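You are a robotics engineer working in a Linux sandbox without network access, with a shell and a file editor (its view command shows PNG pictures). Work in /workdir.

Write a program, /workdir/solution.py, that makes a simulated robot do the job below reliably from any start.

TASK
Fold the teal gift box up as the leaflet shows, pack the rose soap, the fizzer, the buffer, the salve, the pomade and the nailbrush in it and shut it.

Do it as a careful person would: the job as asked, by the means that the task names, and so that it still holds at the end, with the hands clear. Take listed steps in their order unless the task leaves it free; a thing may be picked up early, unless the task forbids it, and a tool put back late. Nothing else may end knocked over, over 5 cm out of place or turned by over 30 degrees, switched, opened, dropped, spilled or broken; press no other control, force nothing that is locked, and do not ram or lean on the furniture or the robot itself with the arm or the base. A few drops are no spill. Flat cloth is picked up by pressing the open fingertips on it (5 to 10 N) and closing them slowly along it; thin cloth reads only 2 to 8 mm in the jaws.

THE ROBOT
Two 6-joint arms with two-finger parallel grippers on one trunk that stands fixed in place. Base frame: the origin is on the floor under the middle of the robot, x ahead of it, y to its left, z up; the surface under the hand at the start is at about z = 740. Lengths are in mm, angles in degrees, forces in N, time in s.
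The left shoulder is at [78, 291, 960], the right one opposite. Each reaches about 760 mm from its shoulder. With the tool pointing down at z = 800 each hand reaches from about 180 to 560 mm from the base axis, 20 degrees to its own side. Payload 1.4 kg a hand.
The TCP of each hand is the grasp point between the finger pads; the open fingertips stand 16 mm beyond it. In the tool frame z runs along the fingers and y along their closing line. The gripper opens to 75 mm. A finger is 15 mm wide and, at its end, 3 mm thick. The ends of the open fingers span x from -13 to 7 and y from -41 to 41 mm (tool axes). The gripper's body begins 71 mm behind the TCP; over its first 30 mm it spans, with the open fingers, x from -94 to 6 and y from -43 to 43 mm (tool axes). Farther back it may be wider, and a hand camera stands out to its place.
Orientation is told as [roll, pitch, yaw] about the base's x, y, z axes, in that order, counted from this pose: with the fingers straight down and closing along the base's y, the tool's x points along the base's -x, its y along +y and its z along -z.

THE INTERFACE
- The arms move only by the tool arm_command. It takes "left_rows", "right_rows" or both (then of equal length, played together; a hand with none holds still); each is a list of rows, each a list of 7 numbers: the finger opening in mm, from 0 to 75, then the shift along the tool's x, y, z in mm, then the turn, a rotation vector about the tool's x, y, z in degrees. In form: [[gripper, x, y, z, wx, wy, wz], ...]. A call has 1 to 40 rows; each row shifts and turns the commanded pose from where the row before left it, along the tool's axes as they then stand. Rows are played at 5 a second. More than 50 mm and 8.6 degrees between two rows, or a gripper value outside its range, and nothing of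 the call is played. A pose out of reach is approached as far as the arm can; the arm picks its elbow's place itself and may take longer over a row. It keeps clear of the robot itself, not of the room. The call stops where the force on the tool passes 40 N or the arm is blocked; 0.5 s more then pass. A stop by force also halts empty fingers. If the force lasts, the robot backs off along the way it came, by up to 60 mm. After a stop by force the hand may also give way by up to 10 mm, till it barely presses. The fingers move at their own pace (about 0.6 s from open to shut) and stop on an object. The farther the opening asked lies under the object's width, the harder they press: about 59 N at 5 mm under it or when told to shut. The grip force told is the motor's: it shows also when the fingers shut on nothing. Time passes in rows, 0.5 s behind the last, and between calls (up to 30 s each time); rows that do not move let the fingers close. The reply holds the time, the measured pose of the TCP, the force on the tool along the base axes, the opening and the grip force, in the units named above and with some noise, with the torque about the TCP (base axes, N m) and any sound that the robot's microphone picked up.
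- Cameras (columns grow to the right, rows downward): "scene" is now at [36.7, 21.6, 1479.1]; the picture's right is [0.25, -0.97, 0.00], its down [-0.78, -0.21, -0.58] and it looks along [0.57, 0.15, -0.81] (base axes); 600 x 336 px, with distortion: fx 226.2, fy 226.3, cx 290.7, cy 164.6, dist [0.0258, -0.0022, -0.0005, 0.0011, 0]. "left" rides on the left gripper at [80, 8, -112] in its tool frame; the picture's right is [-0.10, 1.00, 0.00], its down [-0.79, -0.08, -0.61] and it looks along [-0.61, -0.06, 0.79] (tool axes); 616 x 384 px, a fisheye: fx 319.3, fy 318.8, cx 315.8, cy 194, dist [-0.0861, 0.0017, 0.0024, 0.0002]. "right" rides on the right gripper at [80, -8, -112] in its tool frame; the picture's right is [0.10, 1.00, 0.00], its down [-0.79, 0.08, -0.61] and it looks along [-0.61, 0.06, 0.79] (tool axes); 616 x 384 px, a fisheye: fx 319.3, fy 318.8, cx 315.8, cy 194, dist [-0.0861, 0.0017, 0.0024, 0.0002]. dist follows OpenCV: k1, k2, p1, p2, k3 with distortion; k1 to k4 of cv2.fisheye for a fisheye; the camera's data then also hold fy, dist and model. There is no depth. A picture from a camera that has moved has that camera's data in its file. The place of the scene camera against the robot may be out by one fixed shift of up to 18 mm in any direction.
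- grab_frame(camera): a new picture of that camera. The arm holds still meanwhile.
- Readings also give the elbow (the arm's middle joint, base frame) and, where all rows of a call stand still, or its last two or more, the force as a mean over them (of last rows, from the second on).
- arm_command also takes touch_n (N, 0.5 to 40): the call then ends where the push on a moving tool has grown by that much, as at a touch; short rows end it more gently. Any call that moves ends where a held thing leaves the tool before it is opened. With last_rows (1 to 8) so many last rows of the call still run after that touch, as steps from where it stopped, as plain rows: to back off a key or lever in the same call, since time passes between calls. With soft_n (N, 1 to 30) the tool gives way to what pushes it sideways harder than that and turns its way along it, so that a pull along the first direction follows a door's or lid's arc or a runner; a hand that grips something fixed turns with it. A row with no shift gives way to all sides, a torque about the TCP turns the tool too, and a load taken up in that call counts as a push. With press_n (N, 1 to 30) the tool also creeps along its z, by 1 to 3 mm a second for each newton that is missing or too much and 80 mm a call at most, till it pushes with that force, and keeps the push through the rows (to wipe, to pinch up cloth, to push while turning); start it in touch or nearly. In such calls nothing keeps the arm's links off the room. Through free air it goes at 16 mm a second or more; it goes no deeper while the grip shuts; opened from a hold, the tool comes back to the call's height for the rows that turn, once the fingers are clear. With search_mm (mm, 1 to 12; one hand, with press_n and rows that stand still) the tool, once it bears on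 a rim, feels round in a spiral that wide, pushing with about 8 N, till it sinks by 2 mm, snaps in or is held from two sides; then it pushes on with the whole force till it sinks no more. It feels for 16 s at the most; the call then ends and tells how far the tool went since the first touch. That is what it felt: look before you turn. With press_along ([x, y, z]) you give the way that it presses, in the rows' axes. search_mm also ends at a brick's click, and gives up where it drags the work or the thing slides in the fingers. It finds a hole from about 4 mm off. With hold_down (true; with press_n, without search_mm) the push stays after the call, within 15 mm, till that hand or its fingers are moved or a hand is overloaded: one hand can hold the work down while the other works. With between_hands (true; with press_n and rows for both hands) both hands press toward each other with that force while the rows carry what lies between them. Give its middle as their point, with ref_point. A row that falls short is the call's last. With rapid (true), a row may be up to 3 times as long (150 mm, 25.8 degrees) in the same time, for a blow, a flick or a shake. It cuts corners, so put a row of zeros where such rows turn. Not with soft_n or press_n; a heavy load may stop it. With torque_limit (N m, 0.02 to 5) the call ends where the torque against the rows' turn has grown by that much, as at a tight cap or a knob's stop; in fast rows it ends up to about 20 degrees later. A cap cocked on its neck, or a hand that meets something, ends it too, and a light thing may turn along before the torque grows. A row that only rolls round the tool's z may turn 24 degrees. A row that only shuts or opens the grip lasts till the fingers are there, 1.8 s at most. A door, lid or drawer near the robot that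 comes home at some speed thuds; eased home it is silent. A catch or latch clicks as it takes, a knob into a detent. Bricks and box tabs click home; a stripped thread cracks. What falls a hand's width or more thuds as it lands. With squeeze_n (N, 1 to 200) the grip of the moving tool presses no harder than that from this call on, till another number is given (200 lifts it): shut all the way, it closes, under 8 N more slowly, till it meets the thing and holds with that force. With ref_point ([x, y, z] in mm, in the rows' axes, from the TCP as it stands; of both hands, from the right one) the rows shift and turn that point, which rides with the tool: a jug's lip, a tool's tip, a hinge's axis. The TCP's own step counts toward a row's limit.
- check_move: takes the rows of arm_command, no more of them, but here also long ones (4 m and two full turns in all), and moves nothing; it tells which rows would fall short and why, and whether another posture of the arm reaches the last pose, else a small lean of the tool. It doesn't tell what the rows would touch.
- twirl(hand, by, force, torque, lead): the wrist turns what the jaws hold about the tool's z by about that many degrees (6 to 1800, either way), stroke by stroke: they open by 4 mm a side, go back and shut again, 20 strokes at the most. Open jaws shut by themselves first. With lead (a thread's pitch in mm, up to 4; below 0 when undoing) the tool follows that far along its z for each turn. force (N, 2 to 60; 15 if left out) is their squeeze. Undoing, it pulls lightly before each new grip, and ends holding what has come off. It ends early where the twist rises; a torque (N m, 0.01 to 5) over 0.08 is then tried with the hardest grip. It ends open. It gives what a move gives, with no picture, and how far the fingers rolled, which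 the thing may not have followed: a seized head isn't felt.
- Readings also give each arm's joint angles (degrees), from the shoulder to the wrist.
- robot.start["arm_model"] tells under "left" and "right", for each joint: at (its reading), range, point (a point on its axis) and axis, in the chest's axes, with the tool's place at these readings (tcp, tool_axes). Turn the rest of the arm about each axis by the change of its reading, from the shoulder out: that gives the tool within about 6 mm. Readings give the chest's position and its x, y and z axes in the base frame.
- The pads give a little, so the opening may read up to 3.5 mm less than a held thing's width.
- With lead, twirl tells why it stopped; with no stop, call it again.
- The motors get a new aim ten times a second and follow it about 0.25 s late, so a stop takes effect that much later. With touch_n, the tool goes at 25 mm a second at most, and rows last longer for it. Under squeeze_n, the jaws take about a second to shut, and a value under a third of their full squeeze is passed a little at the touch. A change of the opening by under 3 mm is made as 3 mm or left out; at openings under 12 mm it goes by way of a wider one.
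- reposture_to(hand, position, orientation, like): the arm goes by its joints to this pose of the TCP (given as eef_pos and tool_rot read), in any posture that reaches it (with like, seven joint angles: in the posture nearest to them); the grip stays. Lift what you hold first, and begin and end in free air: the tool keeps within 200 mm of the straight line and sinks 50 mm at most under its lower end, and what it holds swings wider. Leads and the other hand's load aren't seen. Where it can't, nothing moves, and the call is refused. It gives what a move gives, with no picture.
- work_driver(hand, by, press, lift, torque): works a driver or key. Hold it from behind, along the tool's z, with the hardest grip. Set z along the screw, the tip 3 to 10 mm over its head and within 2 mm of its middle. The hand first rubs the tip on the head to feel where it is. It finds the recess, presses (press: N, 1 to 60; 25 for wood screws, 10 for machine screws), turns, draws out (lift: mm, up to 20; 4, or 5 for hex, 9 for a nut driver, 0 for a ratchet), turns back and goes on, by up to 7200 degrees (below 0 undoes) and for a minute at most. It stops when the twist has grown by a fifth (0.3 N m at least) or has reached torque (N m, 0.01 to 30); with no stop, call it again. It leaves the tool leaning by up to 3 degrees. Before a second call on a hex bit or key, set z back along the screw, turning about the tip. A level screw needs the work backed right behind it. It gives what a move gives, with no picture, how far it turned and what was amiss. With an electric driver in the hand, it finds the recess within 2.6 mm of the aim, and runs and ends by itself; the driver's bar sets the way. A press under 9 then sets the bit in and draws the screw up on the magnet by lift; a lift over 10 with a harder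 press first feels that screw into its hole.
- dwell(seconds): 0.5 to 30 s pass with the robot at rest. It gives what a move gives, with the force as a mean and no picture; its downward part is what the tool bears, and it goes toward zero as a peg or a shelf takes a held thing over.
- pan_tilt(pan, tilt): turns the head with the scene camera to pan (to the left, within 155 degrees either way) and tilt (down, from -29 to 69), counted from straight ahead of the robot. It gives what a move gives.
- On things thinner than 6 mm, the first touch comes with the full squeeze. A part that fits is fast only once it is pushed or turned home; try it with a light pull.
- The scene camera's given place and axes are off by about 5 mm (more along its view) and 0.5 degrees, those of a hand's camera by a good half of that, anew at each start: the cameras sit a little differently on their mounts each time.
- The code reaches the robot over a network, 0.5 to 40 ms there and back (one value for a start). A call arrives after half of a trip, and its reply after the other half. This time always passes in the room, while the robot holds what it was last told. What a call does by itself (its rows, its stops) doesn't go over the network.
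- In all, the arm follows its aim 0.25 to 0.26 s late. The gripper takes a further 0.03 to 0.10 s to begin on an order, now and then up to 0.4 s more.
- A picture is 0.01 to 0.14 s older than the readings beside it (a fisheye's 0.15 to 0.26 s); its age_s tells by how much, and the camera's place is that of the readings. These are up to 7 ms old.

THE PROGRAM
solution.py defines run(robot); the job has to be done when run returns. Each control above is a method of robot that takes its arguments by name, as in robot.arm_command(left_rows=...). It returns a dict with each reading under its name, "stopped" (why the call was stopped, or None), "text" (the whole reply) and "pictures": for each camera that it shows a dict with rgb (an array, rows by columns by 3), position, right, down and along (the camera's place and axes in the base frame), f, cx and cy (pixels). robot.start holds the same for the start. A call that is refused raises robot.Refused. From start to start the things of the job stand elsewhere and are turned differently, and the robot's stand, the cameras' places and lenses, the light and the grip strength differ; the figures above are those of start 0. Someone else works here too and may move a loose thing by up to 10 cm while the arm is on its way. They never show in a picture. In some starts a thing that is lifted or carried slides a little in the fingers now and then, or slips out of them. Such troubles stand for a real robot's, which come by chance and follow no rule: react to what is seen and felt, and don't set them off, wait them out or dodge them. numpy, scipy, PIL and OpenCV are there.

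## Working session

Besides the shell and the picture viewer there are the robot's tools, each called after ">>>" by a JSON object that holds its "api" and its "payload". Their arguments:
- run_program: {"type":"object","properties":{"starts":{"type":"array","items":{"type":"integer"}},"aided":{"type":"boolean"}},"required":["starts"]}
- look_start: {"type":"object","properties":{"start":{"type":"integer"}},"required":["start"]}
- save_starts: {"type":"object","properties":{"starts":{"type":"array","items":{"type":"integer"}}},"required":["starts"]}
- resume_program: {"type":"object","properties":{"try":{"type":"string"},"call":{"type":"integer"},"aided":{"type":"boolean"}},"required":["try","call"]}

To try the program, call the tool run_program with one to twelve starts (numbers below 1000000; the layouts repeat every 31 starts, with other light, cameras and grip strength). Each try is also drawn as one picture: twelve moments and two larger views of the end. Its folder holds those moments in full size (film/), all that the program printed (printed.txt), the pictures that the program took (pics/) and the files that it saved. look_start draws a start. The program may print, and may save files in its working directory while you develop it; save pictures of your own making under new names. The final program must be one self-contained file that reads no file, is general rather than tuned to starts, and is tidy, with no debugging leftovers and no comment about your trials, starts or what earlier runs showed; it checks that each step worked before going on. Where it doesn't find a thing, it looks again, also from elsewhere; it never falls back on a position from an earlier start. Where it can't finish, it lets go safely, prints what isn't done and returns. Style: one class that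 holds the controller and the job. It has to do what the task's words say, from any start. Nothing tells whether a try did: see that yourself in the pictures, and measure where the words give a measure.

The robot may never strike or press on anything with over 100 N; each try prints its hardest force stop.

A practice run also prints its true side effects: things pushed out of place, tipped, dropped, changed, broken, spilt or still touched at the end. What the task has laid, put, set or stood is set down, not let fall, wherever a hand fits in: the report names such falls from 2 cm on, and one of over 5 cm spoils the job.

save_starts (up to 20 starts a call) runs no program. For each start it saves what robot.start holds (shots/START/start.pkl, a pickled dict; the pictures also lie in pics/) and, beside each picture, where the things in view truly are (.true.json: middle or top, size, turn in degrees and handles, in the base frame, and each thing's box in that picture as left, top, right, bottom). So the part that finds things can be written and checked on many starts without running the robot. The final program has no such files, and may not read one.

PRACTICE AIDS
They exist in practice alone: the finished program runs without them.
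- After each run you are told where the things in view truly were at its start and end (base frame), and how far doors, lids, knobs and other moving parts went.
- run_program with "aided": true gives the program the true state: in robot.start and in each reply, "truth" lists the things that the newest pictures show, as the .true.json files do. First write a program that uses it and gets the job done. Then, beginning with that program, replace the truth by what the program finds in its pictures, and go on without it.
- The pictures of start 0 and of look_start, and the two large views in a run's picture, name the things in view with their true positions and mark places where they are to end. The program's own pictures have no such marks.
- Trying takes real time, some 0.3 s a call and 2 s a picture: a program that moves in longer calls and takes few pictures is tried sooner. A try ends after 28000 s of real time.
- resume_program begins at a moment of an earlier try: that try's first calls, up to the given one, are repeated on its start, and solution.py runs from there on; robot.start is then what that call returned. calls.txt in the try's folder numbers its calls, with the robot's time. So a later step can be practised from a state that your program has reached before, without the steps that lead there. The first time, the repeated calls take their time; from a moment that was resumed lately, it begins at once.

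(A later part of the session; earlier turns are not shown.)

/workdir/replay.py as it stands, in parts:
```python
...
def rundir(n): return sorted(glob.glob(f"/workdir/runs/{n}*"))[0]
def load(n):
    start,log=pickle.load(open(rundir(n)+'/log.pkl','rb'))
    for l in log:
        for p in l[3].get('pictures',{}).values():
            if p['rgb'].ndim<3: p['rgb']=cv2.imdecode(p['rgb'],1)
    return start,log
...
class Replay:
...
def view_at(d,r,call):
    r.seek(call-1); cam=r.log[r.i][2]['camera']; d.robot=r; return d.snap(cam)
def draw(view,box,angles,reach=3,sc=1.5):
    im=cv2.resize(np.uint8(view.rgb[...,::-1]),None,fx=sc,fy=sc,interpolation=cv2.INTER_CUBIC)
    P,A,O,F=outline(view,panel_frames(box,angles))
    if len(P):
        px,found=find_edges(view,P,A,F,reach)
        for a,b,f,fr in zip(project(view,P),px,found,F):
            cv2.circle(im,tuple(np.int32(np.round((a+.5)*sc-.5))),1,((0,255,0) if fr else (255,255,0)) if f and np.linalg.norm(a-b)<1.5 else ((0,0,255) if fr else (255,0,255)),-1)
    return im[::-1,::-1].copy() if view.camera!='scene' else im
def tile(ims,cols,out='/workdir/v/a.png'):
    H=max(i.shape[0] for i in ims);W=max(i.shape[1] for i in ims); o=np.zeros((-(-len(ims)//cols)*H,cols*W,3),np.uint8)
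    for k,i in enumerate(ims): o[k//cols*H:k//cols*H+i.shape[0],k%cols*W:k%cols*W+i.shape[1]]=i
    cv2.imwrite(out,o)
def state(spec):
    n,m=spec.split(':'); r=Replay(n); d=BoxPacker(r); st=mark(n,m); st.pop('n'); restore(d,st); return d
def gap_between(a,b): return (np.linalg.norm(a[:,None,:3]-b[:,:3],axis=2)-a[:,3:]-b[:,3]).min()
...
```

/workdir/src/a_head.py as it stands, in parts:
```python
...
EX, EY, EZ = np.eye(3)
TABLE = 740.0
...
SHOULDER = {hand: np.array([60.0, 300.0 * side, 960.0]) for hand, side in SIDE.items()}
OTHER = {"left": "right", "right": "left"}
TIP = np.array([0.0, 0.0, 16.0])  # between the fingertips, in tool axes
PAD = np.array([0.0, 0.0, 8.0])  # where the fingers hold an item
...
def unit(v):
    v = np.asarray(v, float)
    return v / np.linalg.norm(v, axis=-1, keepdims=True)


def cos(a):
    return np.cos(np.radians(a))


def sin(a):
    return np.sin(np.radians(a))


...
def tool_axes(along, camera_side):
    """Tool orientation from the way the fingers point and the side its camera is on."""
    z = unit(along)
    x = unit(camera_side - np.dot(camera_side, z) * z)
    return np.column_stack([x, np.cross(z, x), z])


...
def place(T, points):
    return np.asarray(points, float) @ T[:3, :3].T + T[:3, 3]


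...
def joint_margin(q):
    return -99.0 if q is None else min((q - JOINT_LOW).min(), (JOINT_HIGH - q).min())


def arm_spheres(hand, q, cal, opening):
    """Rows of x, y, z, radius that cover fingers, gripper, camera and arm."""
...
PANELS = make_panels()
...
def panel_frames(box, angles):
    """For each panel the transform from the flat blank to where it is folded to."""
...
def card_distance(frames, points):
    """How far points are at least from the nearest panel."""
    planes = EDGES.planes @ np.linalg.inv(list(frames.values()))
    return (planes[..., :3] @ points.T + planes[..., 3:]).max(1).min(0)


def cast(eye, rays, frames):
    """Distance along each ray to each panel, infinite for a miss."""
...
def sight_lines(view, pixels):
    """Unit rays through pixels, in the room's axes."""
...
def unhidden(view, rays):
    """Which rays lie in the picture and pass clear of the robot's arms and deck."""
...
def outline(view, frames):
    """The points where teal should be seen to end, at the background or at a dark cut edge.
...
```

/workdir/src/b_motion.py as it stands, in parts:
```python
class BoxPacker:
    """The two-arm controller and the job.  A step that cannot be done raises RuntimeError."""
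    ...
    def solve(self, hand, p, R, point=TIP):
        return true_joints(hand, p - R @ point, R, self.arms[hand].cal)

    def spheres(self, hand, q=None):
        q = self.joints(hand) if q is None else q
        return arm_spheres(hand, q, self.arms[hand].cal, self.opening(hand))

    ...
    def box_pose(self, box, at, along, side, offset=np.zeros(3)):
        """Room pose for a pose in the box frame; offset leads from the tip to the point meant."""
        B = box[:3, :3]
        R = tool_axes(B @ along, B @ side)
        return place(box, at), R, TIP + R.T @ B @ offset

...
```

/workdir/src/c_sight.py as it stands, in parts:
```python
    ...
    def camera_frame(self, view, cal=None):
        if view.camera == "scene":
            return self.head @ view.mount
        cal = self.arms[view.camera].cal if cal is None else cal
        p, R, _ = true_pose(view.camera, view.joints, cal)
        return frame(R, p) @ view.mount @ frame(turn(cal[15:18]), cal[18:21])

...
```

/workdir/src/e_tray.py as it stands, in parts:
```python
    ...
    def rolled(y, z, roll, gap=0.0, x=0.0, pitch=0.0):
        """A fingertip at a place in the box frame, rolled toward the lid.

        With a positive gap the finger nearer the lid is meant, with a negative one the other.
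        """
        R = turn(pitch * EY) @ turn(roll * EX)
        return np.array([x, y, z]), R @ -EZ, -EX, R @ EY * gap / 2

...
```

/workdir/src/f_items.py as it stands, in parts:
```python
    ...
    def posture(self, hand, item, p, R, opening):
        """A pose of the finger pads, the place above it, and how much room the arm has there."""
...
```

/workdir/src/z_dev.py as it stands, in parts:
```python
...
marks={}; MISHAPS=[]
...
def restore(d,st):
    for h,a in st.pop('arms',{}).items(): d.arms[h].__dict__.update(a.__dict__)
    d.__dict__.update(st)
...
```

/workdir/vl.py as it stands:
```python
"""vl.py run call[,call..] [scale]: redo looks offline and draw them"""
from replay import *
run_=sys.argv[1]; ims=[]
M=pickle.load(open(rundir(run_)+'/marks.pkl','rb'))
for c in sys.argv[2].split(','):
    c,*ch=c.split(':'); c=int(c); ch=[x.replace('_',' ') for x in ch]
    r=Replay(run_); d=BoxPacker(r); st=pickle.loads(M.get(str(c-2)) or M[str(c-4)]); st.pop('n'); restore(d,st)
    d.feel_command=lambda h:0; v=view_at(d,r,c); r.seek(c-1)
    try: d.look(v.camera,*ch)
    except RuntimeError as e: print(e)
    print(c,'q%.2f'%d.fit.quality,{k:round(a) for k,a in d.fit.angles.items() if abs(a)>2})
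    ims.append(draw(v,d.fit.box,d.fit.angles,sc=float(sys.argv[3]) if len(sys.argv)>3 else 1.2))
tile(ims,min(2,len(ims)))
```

```bash
cd /workdir && cat > ri.py <<'E'
import glob,pickle,re,sys
from types import SimpleNamespace
for d in sorted(sum([glob.glob(f'runs/{a}*') for a in sys.argv[1:]],[])):
    try: M=pickle.load(open(d+'/marks.pkl','rb')); st=pickle.loads(M['front'])
    except Exception as e: continue
    A=st['angles']; t=open(d+'/trace.txt').read()
    t=t[t.index('== front'):]; t=t[:t.index('== lid') if '== lid' in t else None]
    L=[l for l in t.split('\n') if ' roll_in ' in l]
    F=[int(re.search(r'F \S+ \S+ (\S+)',l)[1]) for l in L]
    K=[int(re.search(r'F \S+ \S+ (\S+)',l)[1]) for l in t.split('\n') if ' lock_tabs ' in l]
    print(d[5:],*['%.0f'%A[k] for k in('far wall','near wall','far front ear','near front ear','inner wall')],'| n',len(L),'Fmax',min(F,default=0),'| lock',len(K),min(K,default=0),'MISHAP'*t.count('MISHAP'))
E
python3 ri.py 087 088
```

```text
087_start21 82 75 77 76 58 | n 20 Fmax -16 | lock 12 -29 MISHAPMISHAPMISHAPMISHAPMISHAPMISHAPMISHAPMISHAP
087_start33 81 75 81 76 57 | n 19 Fmax -12 | lock 10 -22 
087_start59 81 76 76 76 57 | n 18 Fmax -12 | lock 15 -28 MISHAPMISHAPMISHAPMISHAPMISHAPMISHAPMISHAP
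087_start6 83 72 76 76 57 | n 24 Fmax -21 | lock 9 -22 MISHAPMISHAPMISHAPMISHAPMISHAPMISHAPMISHAP
088_start13 80 74 80 77 59 | n 21 Fmax -19 | lock 17 -24 
088_start16 79 80 76 75 55 | n 19 Fmax -9 | lock 20 -33 
088_start18 78 76 77 78 58 | n 19 Fmax -14 | lock 13 -24 
088_start25 82 77 77 78 58 | n 19 Fmax -14 | lock 11 -26 
088_start27 79 78 77 75 57 | n 20 Fmax -17 | lock 13 -25 
088_start29 83 84 78 78 56 | n 19 Fmax -10 | lock 14 -26 
088_start5 84 77 89 77 57 | n 54 Fmax -15 | lock 14 -25 MISHAP
```

```bash
cd /workdir && sed -n 3,16p runs/088_start18/trace.txt | cut -c1-200; sed -n 186,204p runs/088_start18/trace.txt | cut -c1-300; grep -l "leant" runs/08*/trace.txt; grep -h "leant" runs/08*/trace.txt runs/0[67]*/printed.txt | grep -o "the [a-z ]* leant[^|]*" | sort | uniq -c; python3 - <<'E'
from replay import *
start,log=load('088_start18')
for n,k,a,o in log:
    if 936<=n<=941 and 'left_elbow' in o: print(n,k,o['left_eef_pos'],o['left_tool_rot'],o['left_joint angles'],o['left_elbow'],o['right_eef_pos'])
E
```

```text
== clear_table 90 items 93 edge340 ros+3+1/-6 fiz+4+1/12 sal+7-0 pom-1+0 buf+1-0/-2 nai-2+1/-3
 [96 l 0.71 buf-4-1/2] z-2 p8 g24/24 f12 z-2 [115 l 0.69 buf-3+1/4]
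 items 119 edge340 ros+3+1/-6 fiz+4+0/8 sal+7-0 pom-1+0 buf+1+1/-4 nai-2+0/-3
 [122 r 0.68 ros+2+2/2] z+1 p26 g34/34 f10 z+6 [143 r 0.74 ros-0-1/2]
 items 147 edge340 ros+2+0/2 fiz+4+0/10 sal+7-0 pom-1+0 buf+1+1/-4 nai-2+0/-3
 [150 r 0.65 sal+4+4] z+0 p26 g35/36 f14 z+7 [169 r 0.16 sal+4-3]
Could not clear_table: the salve is not where it was

 MISHAP 169 the salve is not where it was [('give', 2073), ('give', 1797), ('inspect', 2061), ('inspect', 1697)]
 F484,-173/17 items 180 edge340 ros+3+0/2 fiz+4-0/8 sal+3-1 pom+1+0 buf+1+1/-4 nai-2+0/-3
 [183 l 0.78 pom-3-1] z-1 p20 g41/42 f8 z+2 [201 l 0.76 pom-4+0]
 items 205 edge340 ros+3+0/2 fiz+4-0/8 sal+3-1 pom-0-0 buf+1+1/-4 nai-2+0/-3
 [208 l 0.72 nai+1-1/1] z-1 p38 g27/28 f8 z+1 [229 l 0.66 nai-8-4/-2]
 items 233 edge340 ros+3+0/2 fiz+4-0/8 sal+3-1 pom-0-0 buf+1+1/-4 nai-1-3/-2
 . 842 take_tray r at 2 -79 35 e 2 -1 2 F 0 0 -1 g33/32 f0 
 . 843 grip r at 1 -78 34 e 1 -0 1 F 0 -0 -1 g9/0 f28 box=457,-107,y1,t0 inner wall=96
 . 844 take_tray r at 2 -77 34 e 2 1 1 F -0 0 -3 g9/0 f29 box=394,-104,y-1,t0
 look 846 r q0.99 
 . 847 leave_tray r at -1 -78 33 e -0 1 1 F 0 -0 0 g9/0 f28 box=392,-104,y-1,t0
 . 848 grip r at -1 -78 33 e -0 1 1 F 0 -0 0 g30/30 f0 rim=82
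 . 849 leave_tray r at -1 -79 90 e -0 1 1 F 0 -0 2 g30/30 f0 
 look 853 l q0.96 far wing~2(0) 
[2 g44 f15 e2 -2 -1 6][15 g44 f11 e1 -3 -1 21][30 g28 f0 e-1 -3 -5 10] look 864 l q0.97 far wing~10(10) 
[2 g38 f18 e1 -2 -1 14][15 g38 f15 e-1 -3 -2 27][30 g37 f12 e-3 -3 -3 41][45 g37 f17 e-2 -3 -3 56][58 g36 f11 e-2 -3 -3 70] look 878 l q0.95 far wing~34(34) far wing=34
[-1 g68 f12 e-2 -0 -1 ][3 g62 f8 e1 -0 -1 44][8 g52 f5 e2 -1 -1 60][14 g39 f0 e2 -2 -2 84][21 g39 f0 e2 -0 -2 90][28 g36 f0 e1 -1 -3 100][35 g36 f0 e3 -2 -2 105][42 g32 f0 e1 -2 -4 113][46 g28 f0 e2 -2 -3 121][46 g28 f0 e2 -2 -3 ] look 894 l q0.97 far wing~65(65) far wing=65
[-1 g46 f4 e-7 0 -0 71][3 g41 f1 e-2 -0 -1 84][8 g41 f0 e-2 -0 -1 89][14 g37 f0 e-4 -1 -1 98][21 g37 f0 e-4 0 -2 104][28 g37 f0 e-5 -0 -2 108][35 g34 f0 e-6 0 -3 117][42 g30 f0 e-5 -1 -2 126][46 g14 f0 e-6 0 -6 155][46 g7 f22 e-0 -0 -2 164][46 g7 f22 e1 -0 -0 ] look 910 l q0.96 far wing~88(88) box=3
[-2 g39 f0 e-4 1 -1 ][3 g39 f0 e-3 0 -1 ][8 g39 f0 e-3 0 -1 92][14 g39 f0 e-3 -0 -1 98][21 g38 f0 e-5 1 -2 103][28 g35 f0 e-7 1 -3 112][35 g35 f0 e-5 1 -2 117][42 g31 f0 e-7 1 -4 125][46 g16 f0 e-7 1 -6 151][46 g7 f33 e-3 0 -3 165][46 g7 f32 e-1 0 -1 ] look 926 l q0.92 far wing~92(93) far wing=93
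 look 929 l q0.92 flap~-3(0) 
[2 g42 f11 e-1 3 -0 7][15 g40 f10 e-1 5 -0 20][30 g37 f15 e-1 6 0 34][45 g37 f14 e-1 7 2 49][58 g37 f10 e-1 6 3 62]  !! 940 the left forearm leant on something, up to 5 N | stops so far: 1, the hardest at 40 N
 look 942 l q0.92 flap~29(28) box=396,-102,y-1,t0 flap=28
[2 g34 f17 e-4 -2 -0 33][15 g34 f15 e-4 -1 -0 47][30 g33 f11 e-4 -2 0 62][45 g32 f12 e-4 -2 2 79][58 g30 f12 e-3 -1 3 93] look 954 l q0.92 flap~46(45) box=396,-97,y-1,t0 flap=45
[-1 g63 f1 e-0 -4 -0 ][3 g48 f2 e0 -4 -1 73][8 g41 f1 e-0 -0 -0 86][14 g41 f0 e-0 1 -0 92][21 g38 f0 e-0 -1 -1 102][28 g38 f0 e-0 1 0 107][35 g37 f0 e-0 -0 -0 111][42 g40 f0 e-0 0 0 ][46 g42 f0 e-0 1 1 109] look 970 l q0.95 flap~62(61) box=396,-95,y-1,t0 flap=61

runs/088_start18/trace.txt
      1 the left forearm leant on something, up to 5 N 
936 arm_command [364.6, 188.3, 761.4] [15.1, -2.2, -1.4] [24.6, 40.0, 0.0, 104.6, 39.4, 104.8, 24.0] [232.0, 221.1, 1162.0] [256.4, -497.7, 1005.3]
937 arm_command [363.3, 180.3, 763.5] [29.4, -2.7, -1.6] [30.9, 47.2, 0.0, 95.1, 50.9, 116.6, 33.1] [243.1, 190.2, 1139.0] [256.4, -497.7, 1005.3]
938 arm_command [361.5, 172.1, 763.0] [44.0, -2.4, -1.4] [35.9, 58.6, 0.0, 80.8, 67.7, 126.2, 44.4] [258.9, 156.0, 1097.0] [256.4, -497.7, 1005.3]
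939 arm_command [359.7, 166.2, 761.8] [56.1, -2.6, -1.5] [39.1, 70.5, 0.0, 65.8, 84.8, 132.3, 55.5] [269.1, 130.0, 1048.0] [256.4, -497.7, 1005.3]
940 arm_command [366.4, 166.9, 821.9] [0.2, -3.1, -1.7] [21.6, 28.5, 0.0, 105.8, 42.9, 91.3, 19.9] [196.1, 246.0, 1192.0] [256.3, -497.8, 1005.3]
941 dwell [366.4, 167.0, 821.9] [0.3, -3.1, -1.7] [21.6, 28.5, 0.0, 105.8, 42.9, 91.3, 19.9] [196.1, 246.0, 1192.0] [256.3, -497.8, 1005.3]
```

```bash
cd /workdir && sed -n 425,440p runs/088_start29/trace.txt | cut -c1-250; python3 vl.py 088_start29 1339:lid 1.4; cp v/a.png v/c.png; python3 vl.py 088_start18 942:far_wing 1.4; python3 - <<'E'
import cv2,glob,numpy as np
from replay import *
start,log=load('088_start18')
im=[o['pictures'] for n,k,a,o in log if n==169][0]; im=list(im.values())[0]['rgb'][::-1,::-1,::-1]
tile([cv2.imread('v/c.png'),cv2.imread('v/a.png'),cv2.resize(im,None,fx=1.4,fy=1.4)],2)
E
```

```text
 . 1328 bring_lid_over l at -2 305 114 e -2 -2 -2 F 1 -0 0 g0/0 f0 
 . 1329 bring_lid_over l at -1 254 90 e -1 -1 -0 F 1 -1 0 g0/0 f0 
 . 1330 bring_lid_over l at -1 192 146 e -1 0 -2 F 1 -1 0 g0/0 f0 
 . 1331 bring_lid_over l at -1 128 177 e -1 -1 1 F 1 -2 -1 g0/0 f0 lid=4
 . 1332 bring_lid_over l at 0 51 173 e 0 -1 -0 F 0 -2 -1 g0/0 f0 lid=13
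 . 1333 bring_lid_over l at -1 16 153 e -1 -2 0 F 0 -2 -2 g0/0 f0 lid=32
 . 1334 bring_lid_over l at -2 -9 130 e -1 -4 3 F 0 -1 -2 g0/0 f0 lid=48
 . 1335 bring_lid_over l at -2 -22 100 e -2 -4 1 F 0 -1 -3 g0/0 f0 lid=64
 . 1336 bring_lid_over r at -1 -75 56 e -1 4 4 F -1 -0 -1 g1/0 f0 
 . 1337 bring_lid_over r at -1 -119 127 e -1 1 2 F -1 -0 -0 g1/0 f0 back wall=90
 look 1339 r q0.56 lid~82(64) 
Could not shut: the box is not where it was

 MISHAP 1339 the box is not where it was [('shut', 1647), ('bring_lid_over', 1583), ('look', 2040), ('look', 1003)]
 . 1340 release r at 0 -118 127 e 1 0 -0 F -0 -0 0 g1/0 f0 
 . 1341 release r at -2 -136 154 e -0 0 2 F -0 -2 2 g1/0 f0 
1339 q0.76 {'front wall': 90, 'rim': 90, 'inner wall': 90, 'back wall': 93, 'lid': 84, 'flap': 56, 'near wall': 90, 'near front ear': 90, 'near back ear': 93, 'near wing': 99, 'far wall': 89, 'far front ear': 90, 'far back ear': 91, 'far wing': 96}
942 q0.92 {'front wall': 89, 'rim': 89, 'inner wall': 90, 'flap': 35, 'near wall': 90, 'near front ear': 90, 'near back ear': 76, 'near wing': 92, 'far wall': 90, 'far front ear': 90, 'far back ear': 78, 'far wing': 92}
```

View /workdir/v/a.png

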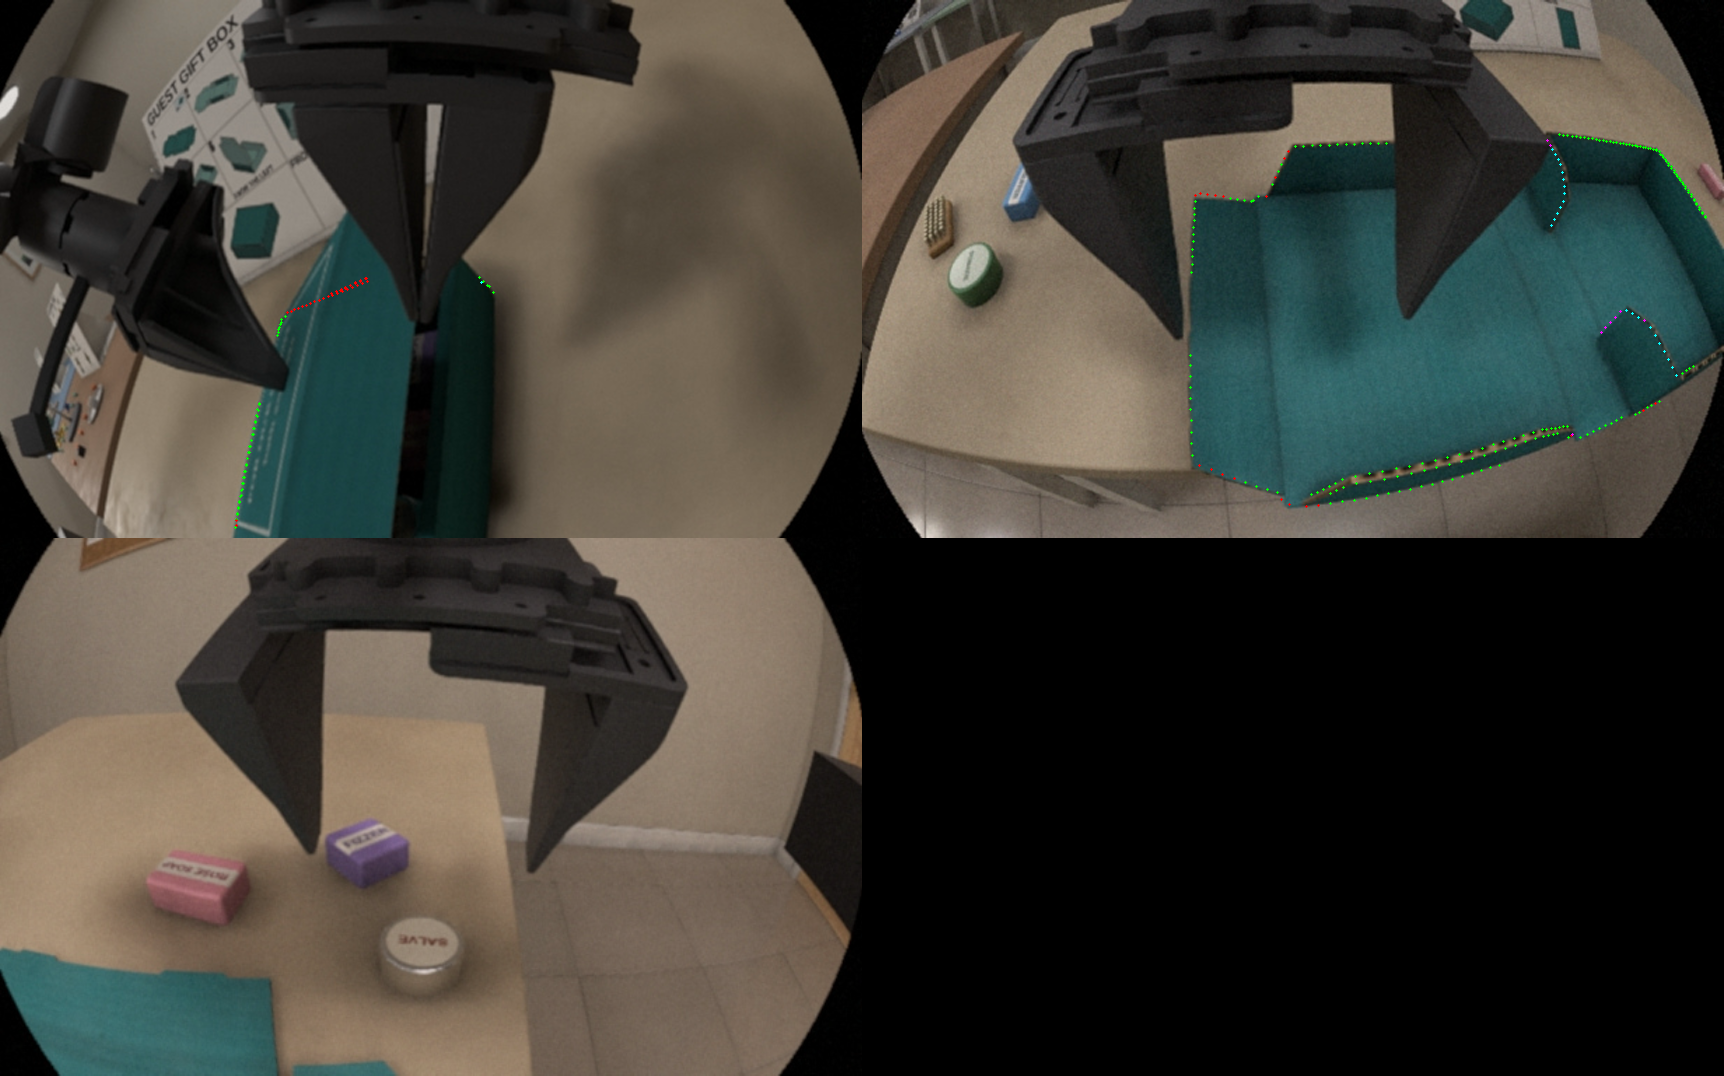

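```bash
cd /workdir && grep -H "look.* lid~[0-9]*([0-9]*) *\(box.*\|back.*\|lid.*\)\?$" runs/08[78]*/trace.txt | cut -c6-100; cat > v1.py <<'E'
from replay import *
import re
ims=[]
for d_ in sorted(glob.glob('runs/08[78]*')):
    t=open(d_+'/trace.txt').read()
    M=pickle.load(open(d_+'/marks.pkl','rb'))
    for c in re.findall(r'look (\d+) \w q\S+ lid~\S+ (?!flap)',t)[:1]:
        c=int(c); r=Replay(d_[5:]); d=BoxPacker(r); st=pickle.loads(M.get(str(c-2)) or M[str(c-4)]); st.pop('n'); restore(d,st)
        v=view_at(d,r,c); ims.append(draw(v,d.box,d.angles,sc=1))
tile(ims,3)
E
python3 v1.py
```

```text
087_start21/trace.txt: look 1126 r q0.65 lid~41(41) 
087_start33/trace.txt: look 1111 r q0.96 lid~66(65) 
087_start33/trace.txt: look 1140 r q0.98 lid~96(94) 
087_start59/trace.txt: look 1168 l q0.95 lid~64(63) 
087_start59/trace.txt: look 1198 l q0.87 lid~76(71) 
087_start59/trace.txt: look 1222 l q0.80 back wall~50(87) lid~49(50) 
087_start59/trace.txt: look 1234 l q0.90 lid~68(72) 
087_start59/trace.txt: look 1263 l q0.88 lid~73(70) 
087_start59/trace.txt: look 1287 l q0.80 back wall~51(87) lid~49(51) 
087_start59/trace.txt: look 1299 l q0.99 lid~49(58) lid=58
087_start59/trace.txt: look 1335 l q0.82 back wall~78(74) lid~17(53) 
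087_start59/trace.txt: look 1349 l q0.68 lid~52(58) box=389,91,y-180,t19
087_start59/trace.txt: look 1386 l q0.96 back wall~42(74) lid~36(53) 
087_start59/trace.txt: look 1400 l q0.87 lid~57(56) lid=56
087_start59/trace.txt: look 1425 l q0.31 lid~93(86) 
087_start59/trace.txt: look 1437 l q0.43 lid~104(86) 
087_start59/trace.txt: look 1449 l q0.43 lid~102(86) 
088_start13/trace.txt: look 1240 r q0.98 lid~67(66) 
088_start13/trace.txt: look 1286 r q0.97 lid~69(68) 
088_start16/trace.txt: look 1191 r q1.00 lid~65(65) 
088_start18/trace.txt: look 1239 r q0.94 lid~67(67) 
088_start25/trace.txt: look 1078 r q1.00 lid~67(66) 
088_start27/trace.txt: look 1167 r q1.00 lid~64(63) 
088_start29/trace.txt: look 1339 r q0.56 lid~82(64) 
088_start29/trace.txt: look 1376 r q0.99 lid~67(67) 
088_start29/trace.txt: look 1424 r q0.97 lid~67(67) 
```

View /workdir/v/a.png

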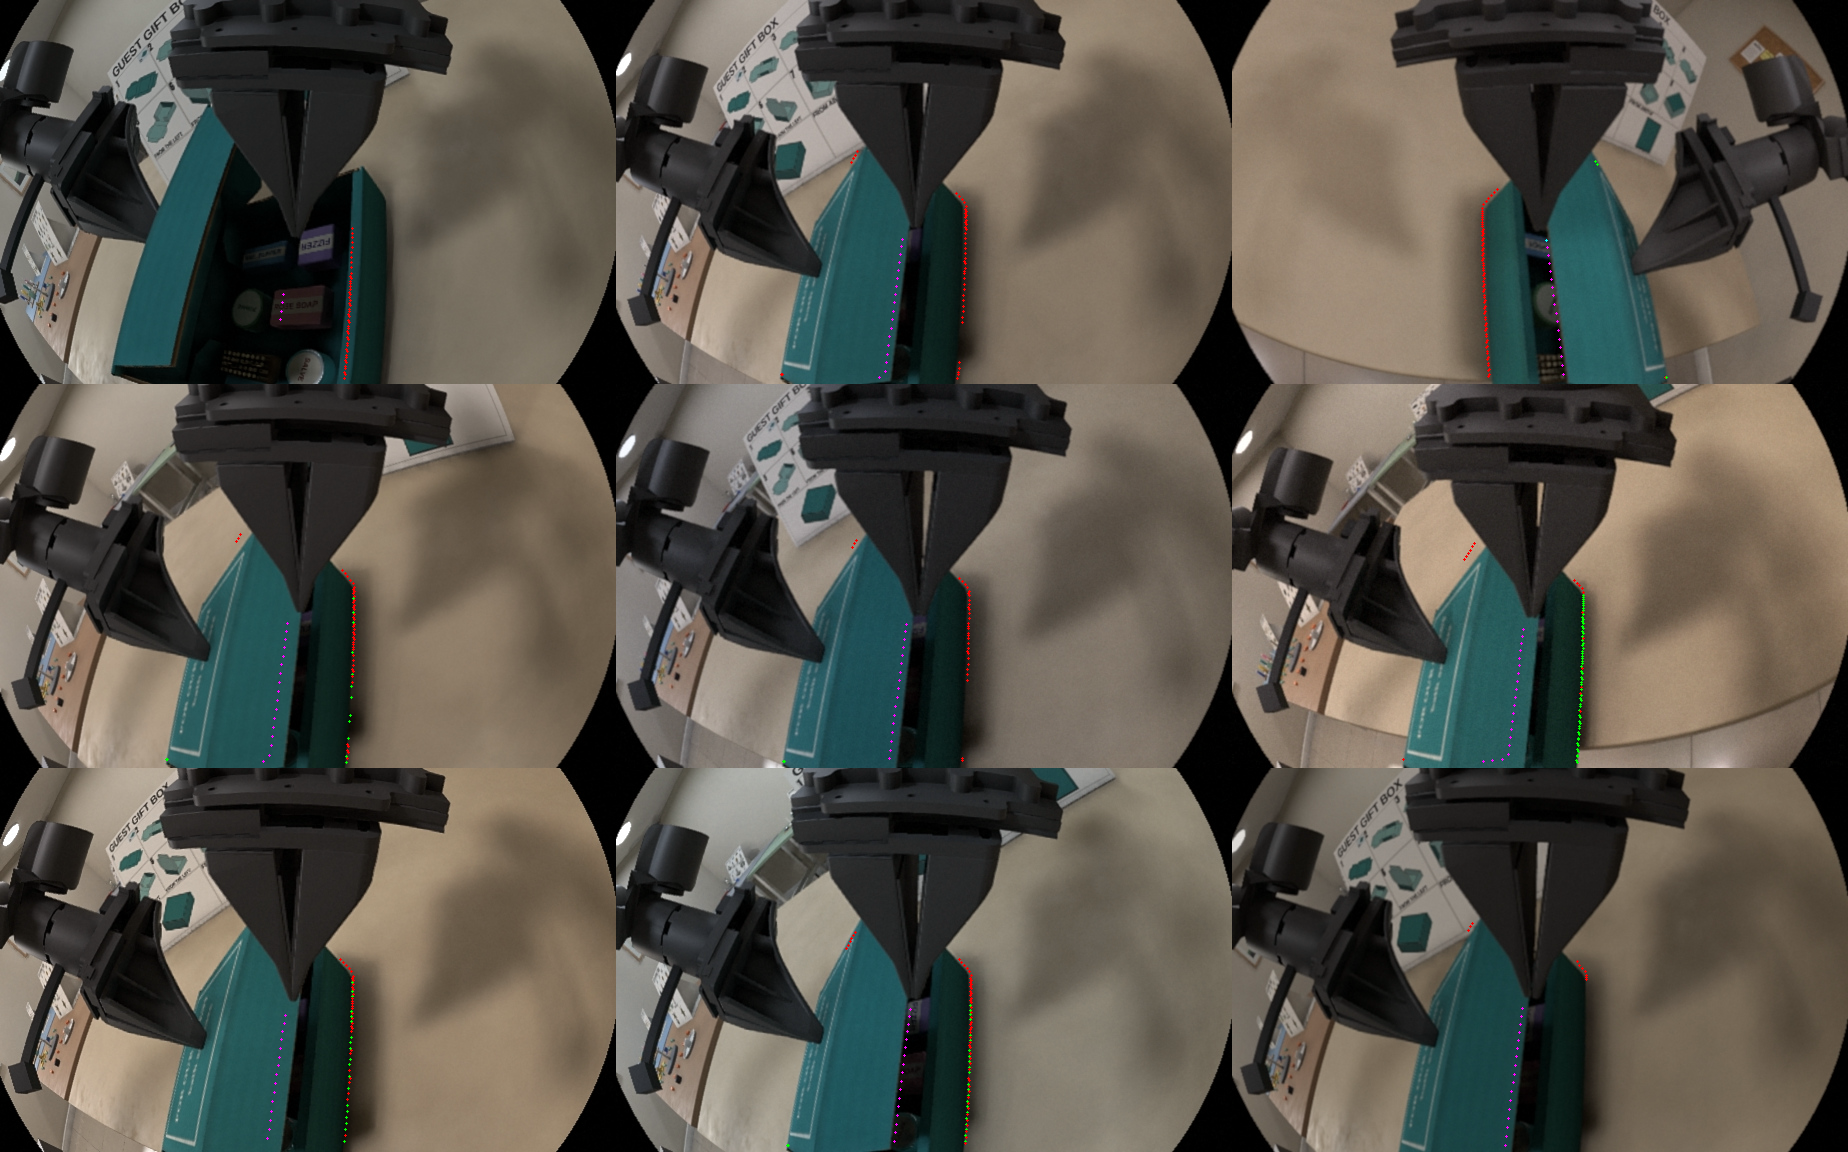

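```bash
cd /workdir && cat > v2.py <<'E'
from replay import *
ims=[]
for run_,c in (('088_start29',1339),):
    M=pickle.load(open(rundir(run_)+'/marks.pkl','rb'))
    r=Replay(run_); d=BoxPacker(r); st=pickle.loads(M.get(str(c-2)) or M[str(c-4)]); st.pop('n'); restore(d,st)
    v=view_at(d,r,c); h=v.camera
    for x,y,z,roll,op in ((0,-120,125,35,0),(0,-120,125,35,75),(-40,-120,125,35,75),(-50,-130,135,35,75),(-70,-120,125,35,75),(-70,-120,125,35,32)):
        q=d.solve(h,*d.box_pose(d.box,*d.rolled(y,z,roll,x=x)))
        v.joints=q; T=d.camera_frame(v); v.axes,v.eye=T[:3,:3],T[:3,3]
        v.arms=np.vstack([d.spheres(OTHER[h]),arm_spheres(h,q,d.arms[h].cal,op)])
        px=np.argwhere(np.ones((96,154)))[:,::-1]*4+2; rays=sight_lines(v,px)
        F=panel_frames(d.box,d.angles); D=cast(v.eye,rays,F)
        im=np.where(np.isfinite(D).any(0),80+D.argmin(0)*8,230)*(0.5+0.5*unhidden(v,rays))
        v.rgb=np.float32(np.dstack([cv2.resize(im.reshape(96,154),(616,384),interpolation=0)]*3))
        P,A,O,Fr=outline(v,F)
        print(x,y,z,op,'margin %.0f'%joint_margin(q),Fr.sum(),{list(PANELS)[o]:int(((O==o)&Fr).sum()) for o in set(O[Fr])},'gap %.0f'%gap_between(d.spheres(OTHER[h]),arm_spheres(h,q,d.arms[h].cal,op)))
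        ims.append(draw(v,d.box,d.angles,sc=.8))
tile(ims,3)
E
python3 v2.py; cat > r9.py <<'E'
from replay import *
d=state('088_start9:177'); item=d.items[3]; item.spot=np.array([784.,139]); hand='left'
out = unit([*(item.spot - SHOULDER[hand][:2]), 0.0]); print(d.table.stand.min(0),d.table.stand.max(0))
for way in (1,-1):
  for beyond in (-10,-4,2,8):
    o=[]
    for pitch in range(42,80,4):
        R = tool_axes(out * sin(pitch) - EZ * cos(pitch), way * np.cross(EZ, out))
        p = [*item.spot, TABLE + 22] + beyond * out - R @ (TIP - PAD)
        P=d.posture(hand,item,p,R,0.0); o.append('%d:%.0f/%.0f'%(pitch,P.room,joint_margin(d.solve(hand,p+24*EZ,R,PAD))))
    print(way,beyond,*o)
E
python3 r9.py
```

```text
0 -120 125 0 margin 42 71 {'floor': 32, 'front wall': 36, 'lid': 3} gap 96
0 -120 125 75 margin 42 96 {'floor': 32, 'front wall': 41, 'lid': 6, 'flap': 13, 'far wall': 4} gap 74
-40 -120 125 75 margin 33 158 {'floor': 38, 'front wall': 50, 'back wall': 1, 'lid': 9, 'flap': 15, 'near wall': 27, 'near wing': 14, 'far wall': 4} gap 80
-50 -130 135 75 margin 32 166 {'floor': 38, 'front wall': 50, 'back wall': 2, 'lid': 9, 'flap': 15, 'near wall': 34, 'near wing': 14, 'far wall': 4} gap 95
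-70 -120 125 75 margin 25 202 {'floor': 38, 'front wall': 48, 'back wall': 2, 'lid': 10, 'flap': 16, 'near wall': 70, 'near wing': 14, 'far wall': 4} gap 94
-70 -120 125 32 margin 25 144 {'floor': 17, 'front wall': 20, 'back wall': 2, 'lid': 4, 'flap': 13, 'near wall': 70, 'near wing': 14, 'far wall': 4} gap 103
[ 680. -470.] [887.5  50. ]
1 -10 42:-103/-99 46:-103/-99 50:-103/-99 54:12/17 58:20/26 62:20/29 66:20/29 70:19/29 74:4/28 78:-11/28
1 -4 42:-103/-99 46:-103/-99 50:-103/-99 54:2/9 58:14/20 62:20/27 66:20/29 70:19/29 74:4/28 78:-11/28
1 2 42:-103/-99 46:-103/-99 50:-103/-99 54:-103/-99 58:7/13 62:15/22 66:20/27 70:19/29 74:4/28 78:-11/28
1 8 42:-103/-99 46:-103/-99 50:-103/-99 54:-103/-99 58:-103/2 62:8/15 66:15/22 70:18/25 74:4/27 78:-11/27
-1 -10 42:-103/-99 46:-103/-99 50:-103/-99 54:11/16 58:20/25 62:20/31 66:20/31 70:19/31 74:4/30 78:-11/30
-1 -4 42:-103/-99 46:-103/-99 50:-103/-99 54:1/8 58:14/20 62:20/26 66:20/31 70:19/31 74:4/30 78:-11/30
-1 2 42:-103/-99 46:-103/-99 50:-103/-99 54:-103/-99 58:6/13 62:15/21 66:20/26 70:19/29 74:4/30 78:-11/30
-1 8 42:-103/-99 46:-103/-99 50:-103/-99 54:-103/-99 58:-103/-0 62:8/15 66:14/21 70:18/25 74:4/27 78:-11/27
```

View /workdir/v/a.png

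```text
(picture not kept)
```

```bash
cd /workdir && cat > v3.py <<'E'
from replay import *
d=state('088_start18:940'); start,log=load('088_start18')
for n,k,a,o in log:
    if n in (938,939):
        d.reading=o; S=d.spheres('left'); F=panel_frames(d.box,d.angles)
        g=card_distance(F,S[:,:3])-S[:,3]
        for i in range(-27,-12): print(n,i,place(np.linalg.inv(d.box),S[i,:3]),S[i,3],'card %.0f'%g[i])
d=state('088_start9:177'); start,log=load('088_start9')
for n,k,a,o in log:
    if n in (177,180): print(n,o['left_joint angles'],o['left_eef_pos'],len(a['left_rows']))
E
python3 v3.py
```

```text
938 -27 [-25.9 243.3 106. ] 17.0 card 49
938 -26 [  9.7 205.7 104.7] 32.0 card 43
938 -25 [ 10.  187.4 123.1] 32.0 card 53
938 -24 [ 10.2 169.  141.5] 32.0 card 59
938 -23 [-34.2 200.1 120.9] 9.0 card 71
938 -22 [-46.2 199.9 120.9] 9.0 card 71
938 -21 [-58.2 199.7 120.8] 9.0 card 71
938 -20 [-70.2 199.5 120.8] 9.0 card 70
938 -19 [-82.2 199.3 120.8] 9.0 card 70
938 -18 [-94.2 199.1 120.8] 9.0 card 69
938 -17 [-122.3  202.1  117.2] 22.0 card 52
938 -16 [ 46.7 141.9 120.3] 33.0 card 36
938 -15 [ 46.9 141.4 161.5] 30.0 card 80
938 -14 [ 39.9 146.1 207.3] 40.0 card 115
938 -13 [ 15.6 162.3 228.4] 40.0 card 137
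939 -27 [-26.  220.8  95. ] 17.0 card 44
939 -26 [  9.8 184.5  85.8] 32.0 card 44
939 -25 [ 10.1 162.6  99.8] 32.0 card 43
939 -24 [ 10.4 140.7 113.8] 32.0 card 54
939 -23 [-34.1 175.3 100.2] 9.0 card 51
939 -22 [-46.1 175.1 100.1] 9.0 card 50
939 -21 [-58.1 174.8  99.9] 9.0 card 50
939 -20 [-70.1 174.6  99.8] 9.0 card 49
939 -19 [-82.1 174.4  99.7] 9.0 card 49
939 -18 [-94.1 174.1  99.6] 9.0 card 48
939 -17 [-122.2  177.8   96.6] 22.0 card 31
939 -16 [ 40.1 115.6  82.2] 33.0 card 8
939 -15 [ 48.2 109.1 122.1] 30.0 card 41
939 -14 [ 50.4 107.3 168.6] 40.0 card 78
939 -13 [ 26.1 125.5 188.2] 40.0 card 96
177 [15.2, 72.3, 0.0, 58.4, -13.4, 91.3, -89.2] [756.6, 160.1, 815.8] 31
180 [14.8, 74.6, 0.0, 60.6, -18.6, 90.5, -117.1] [759.9, 157.6, 808.5] 8
```

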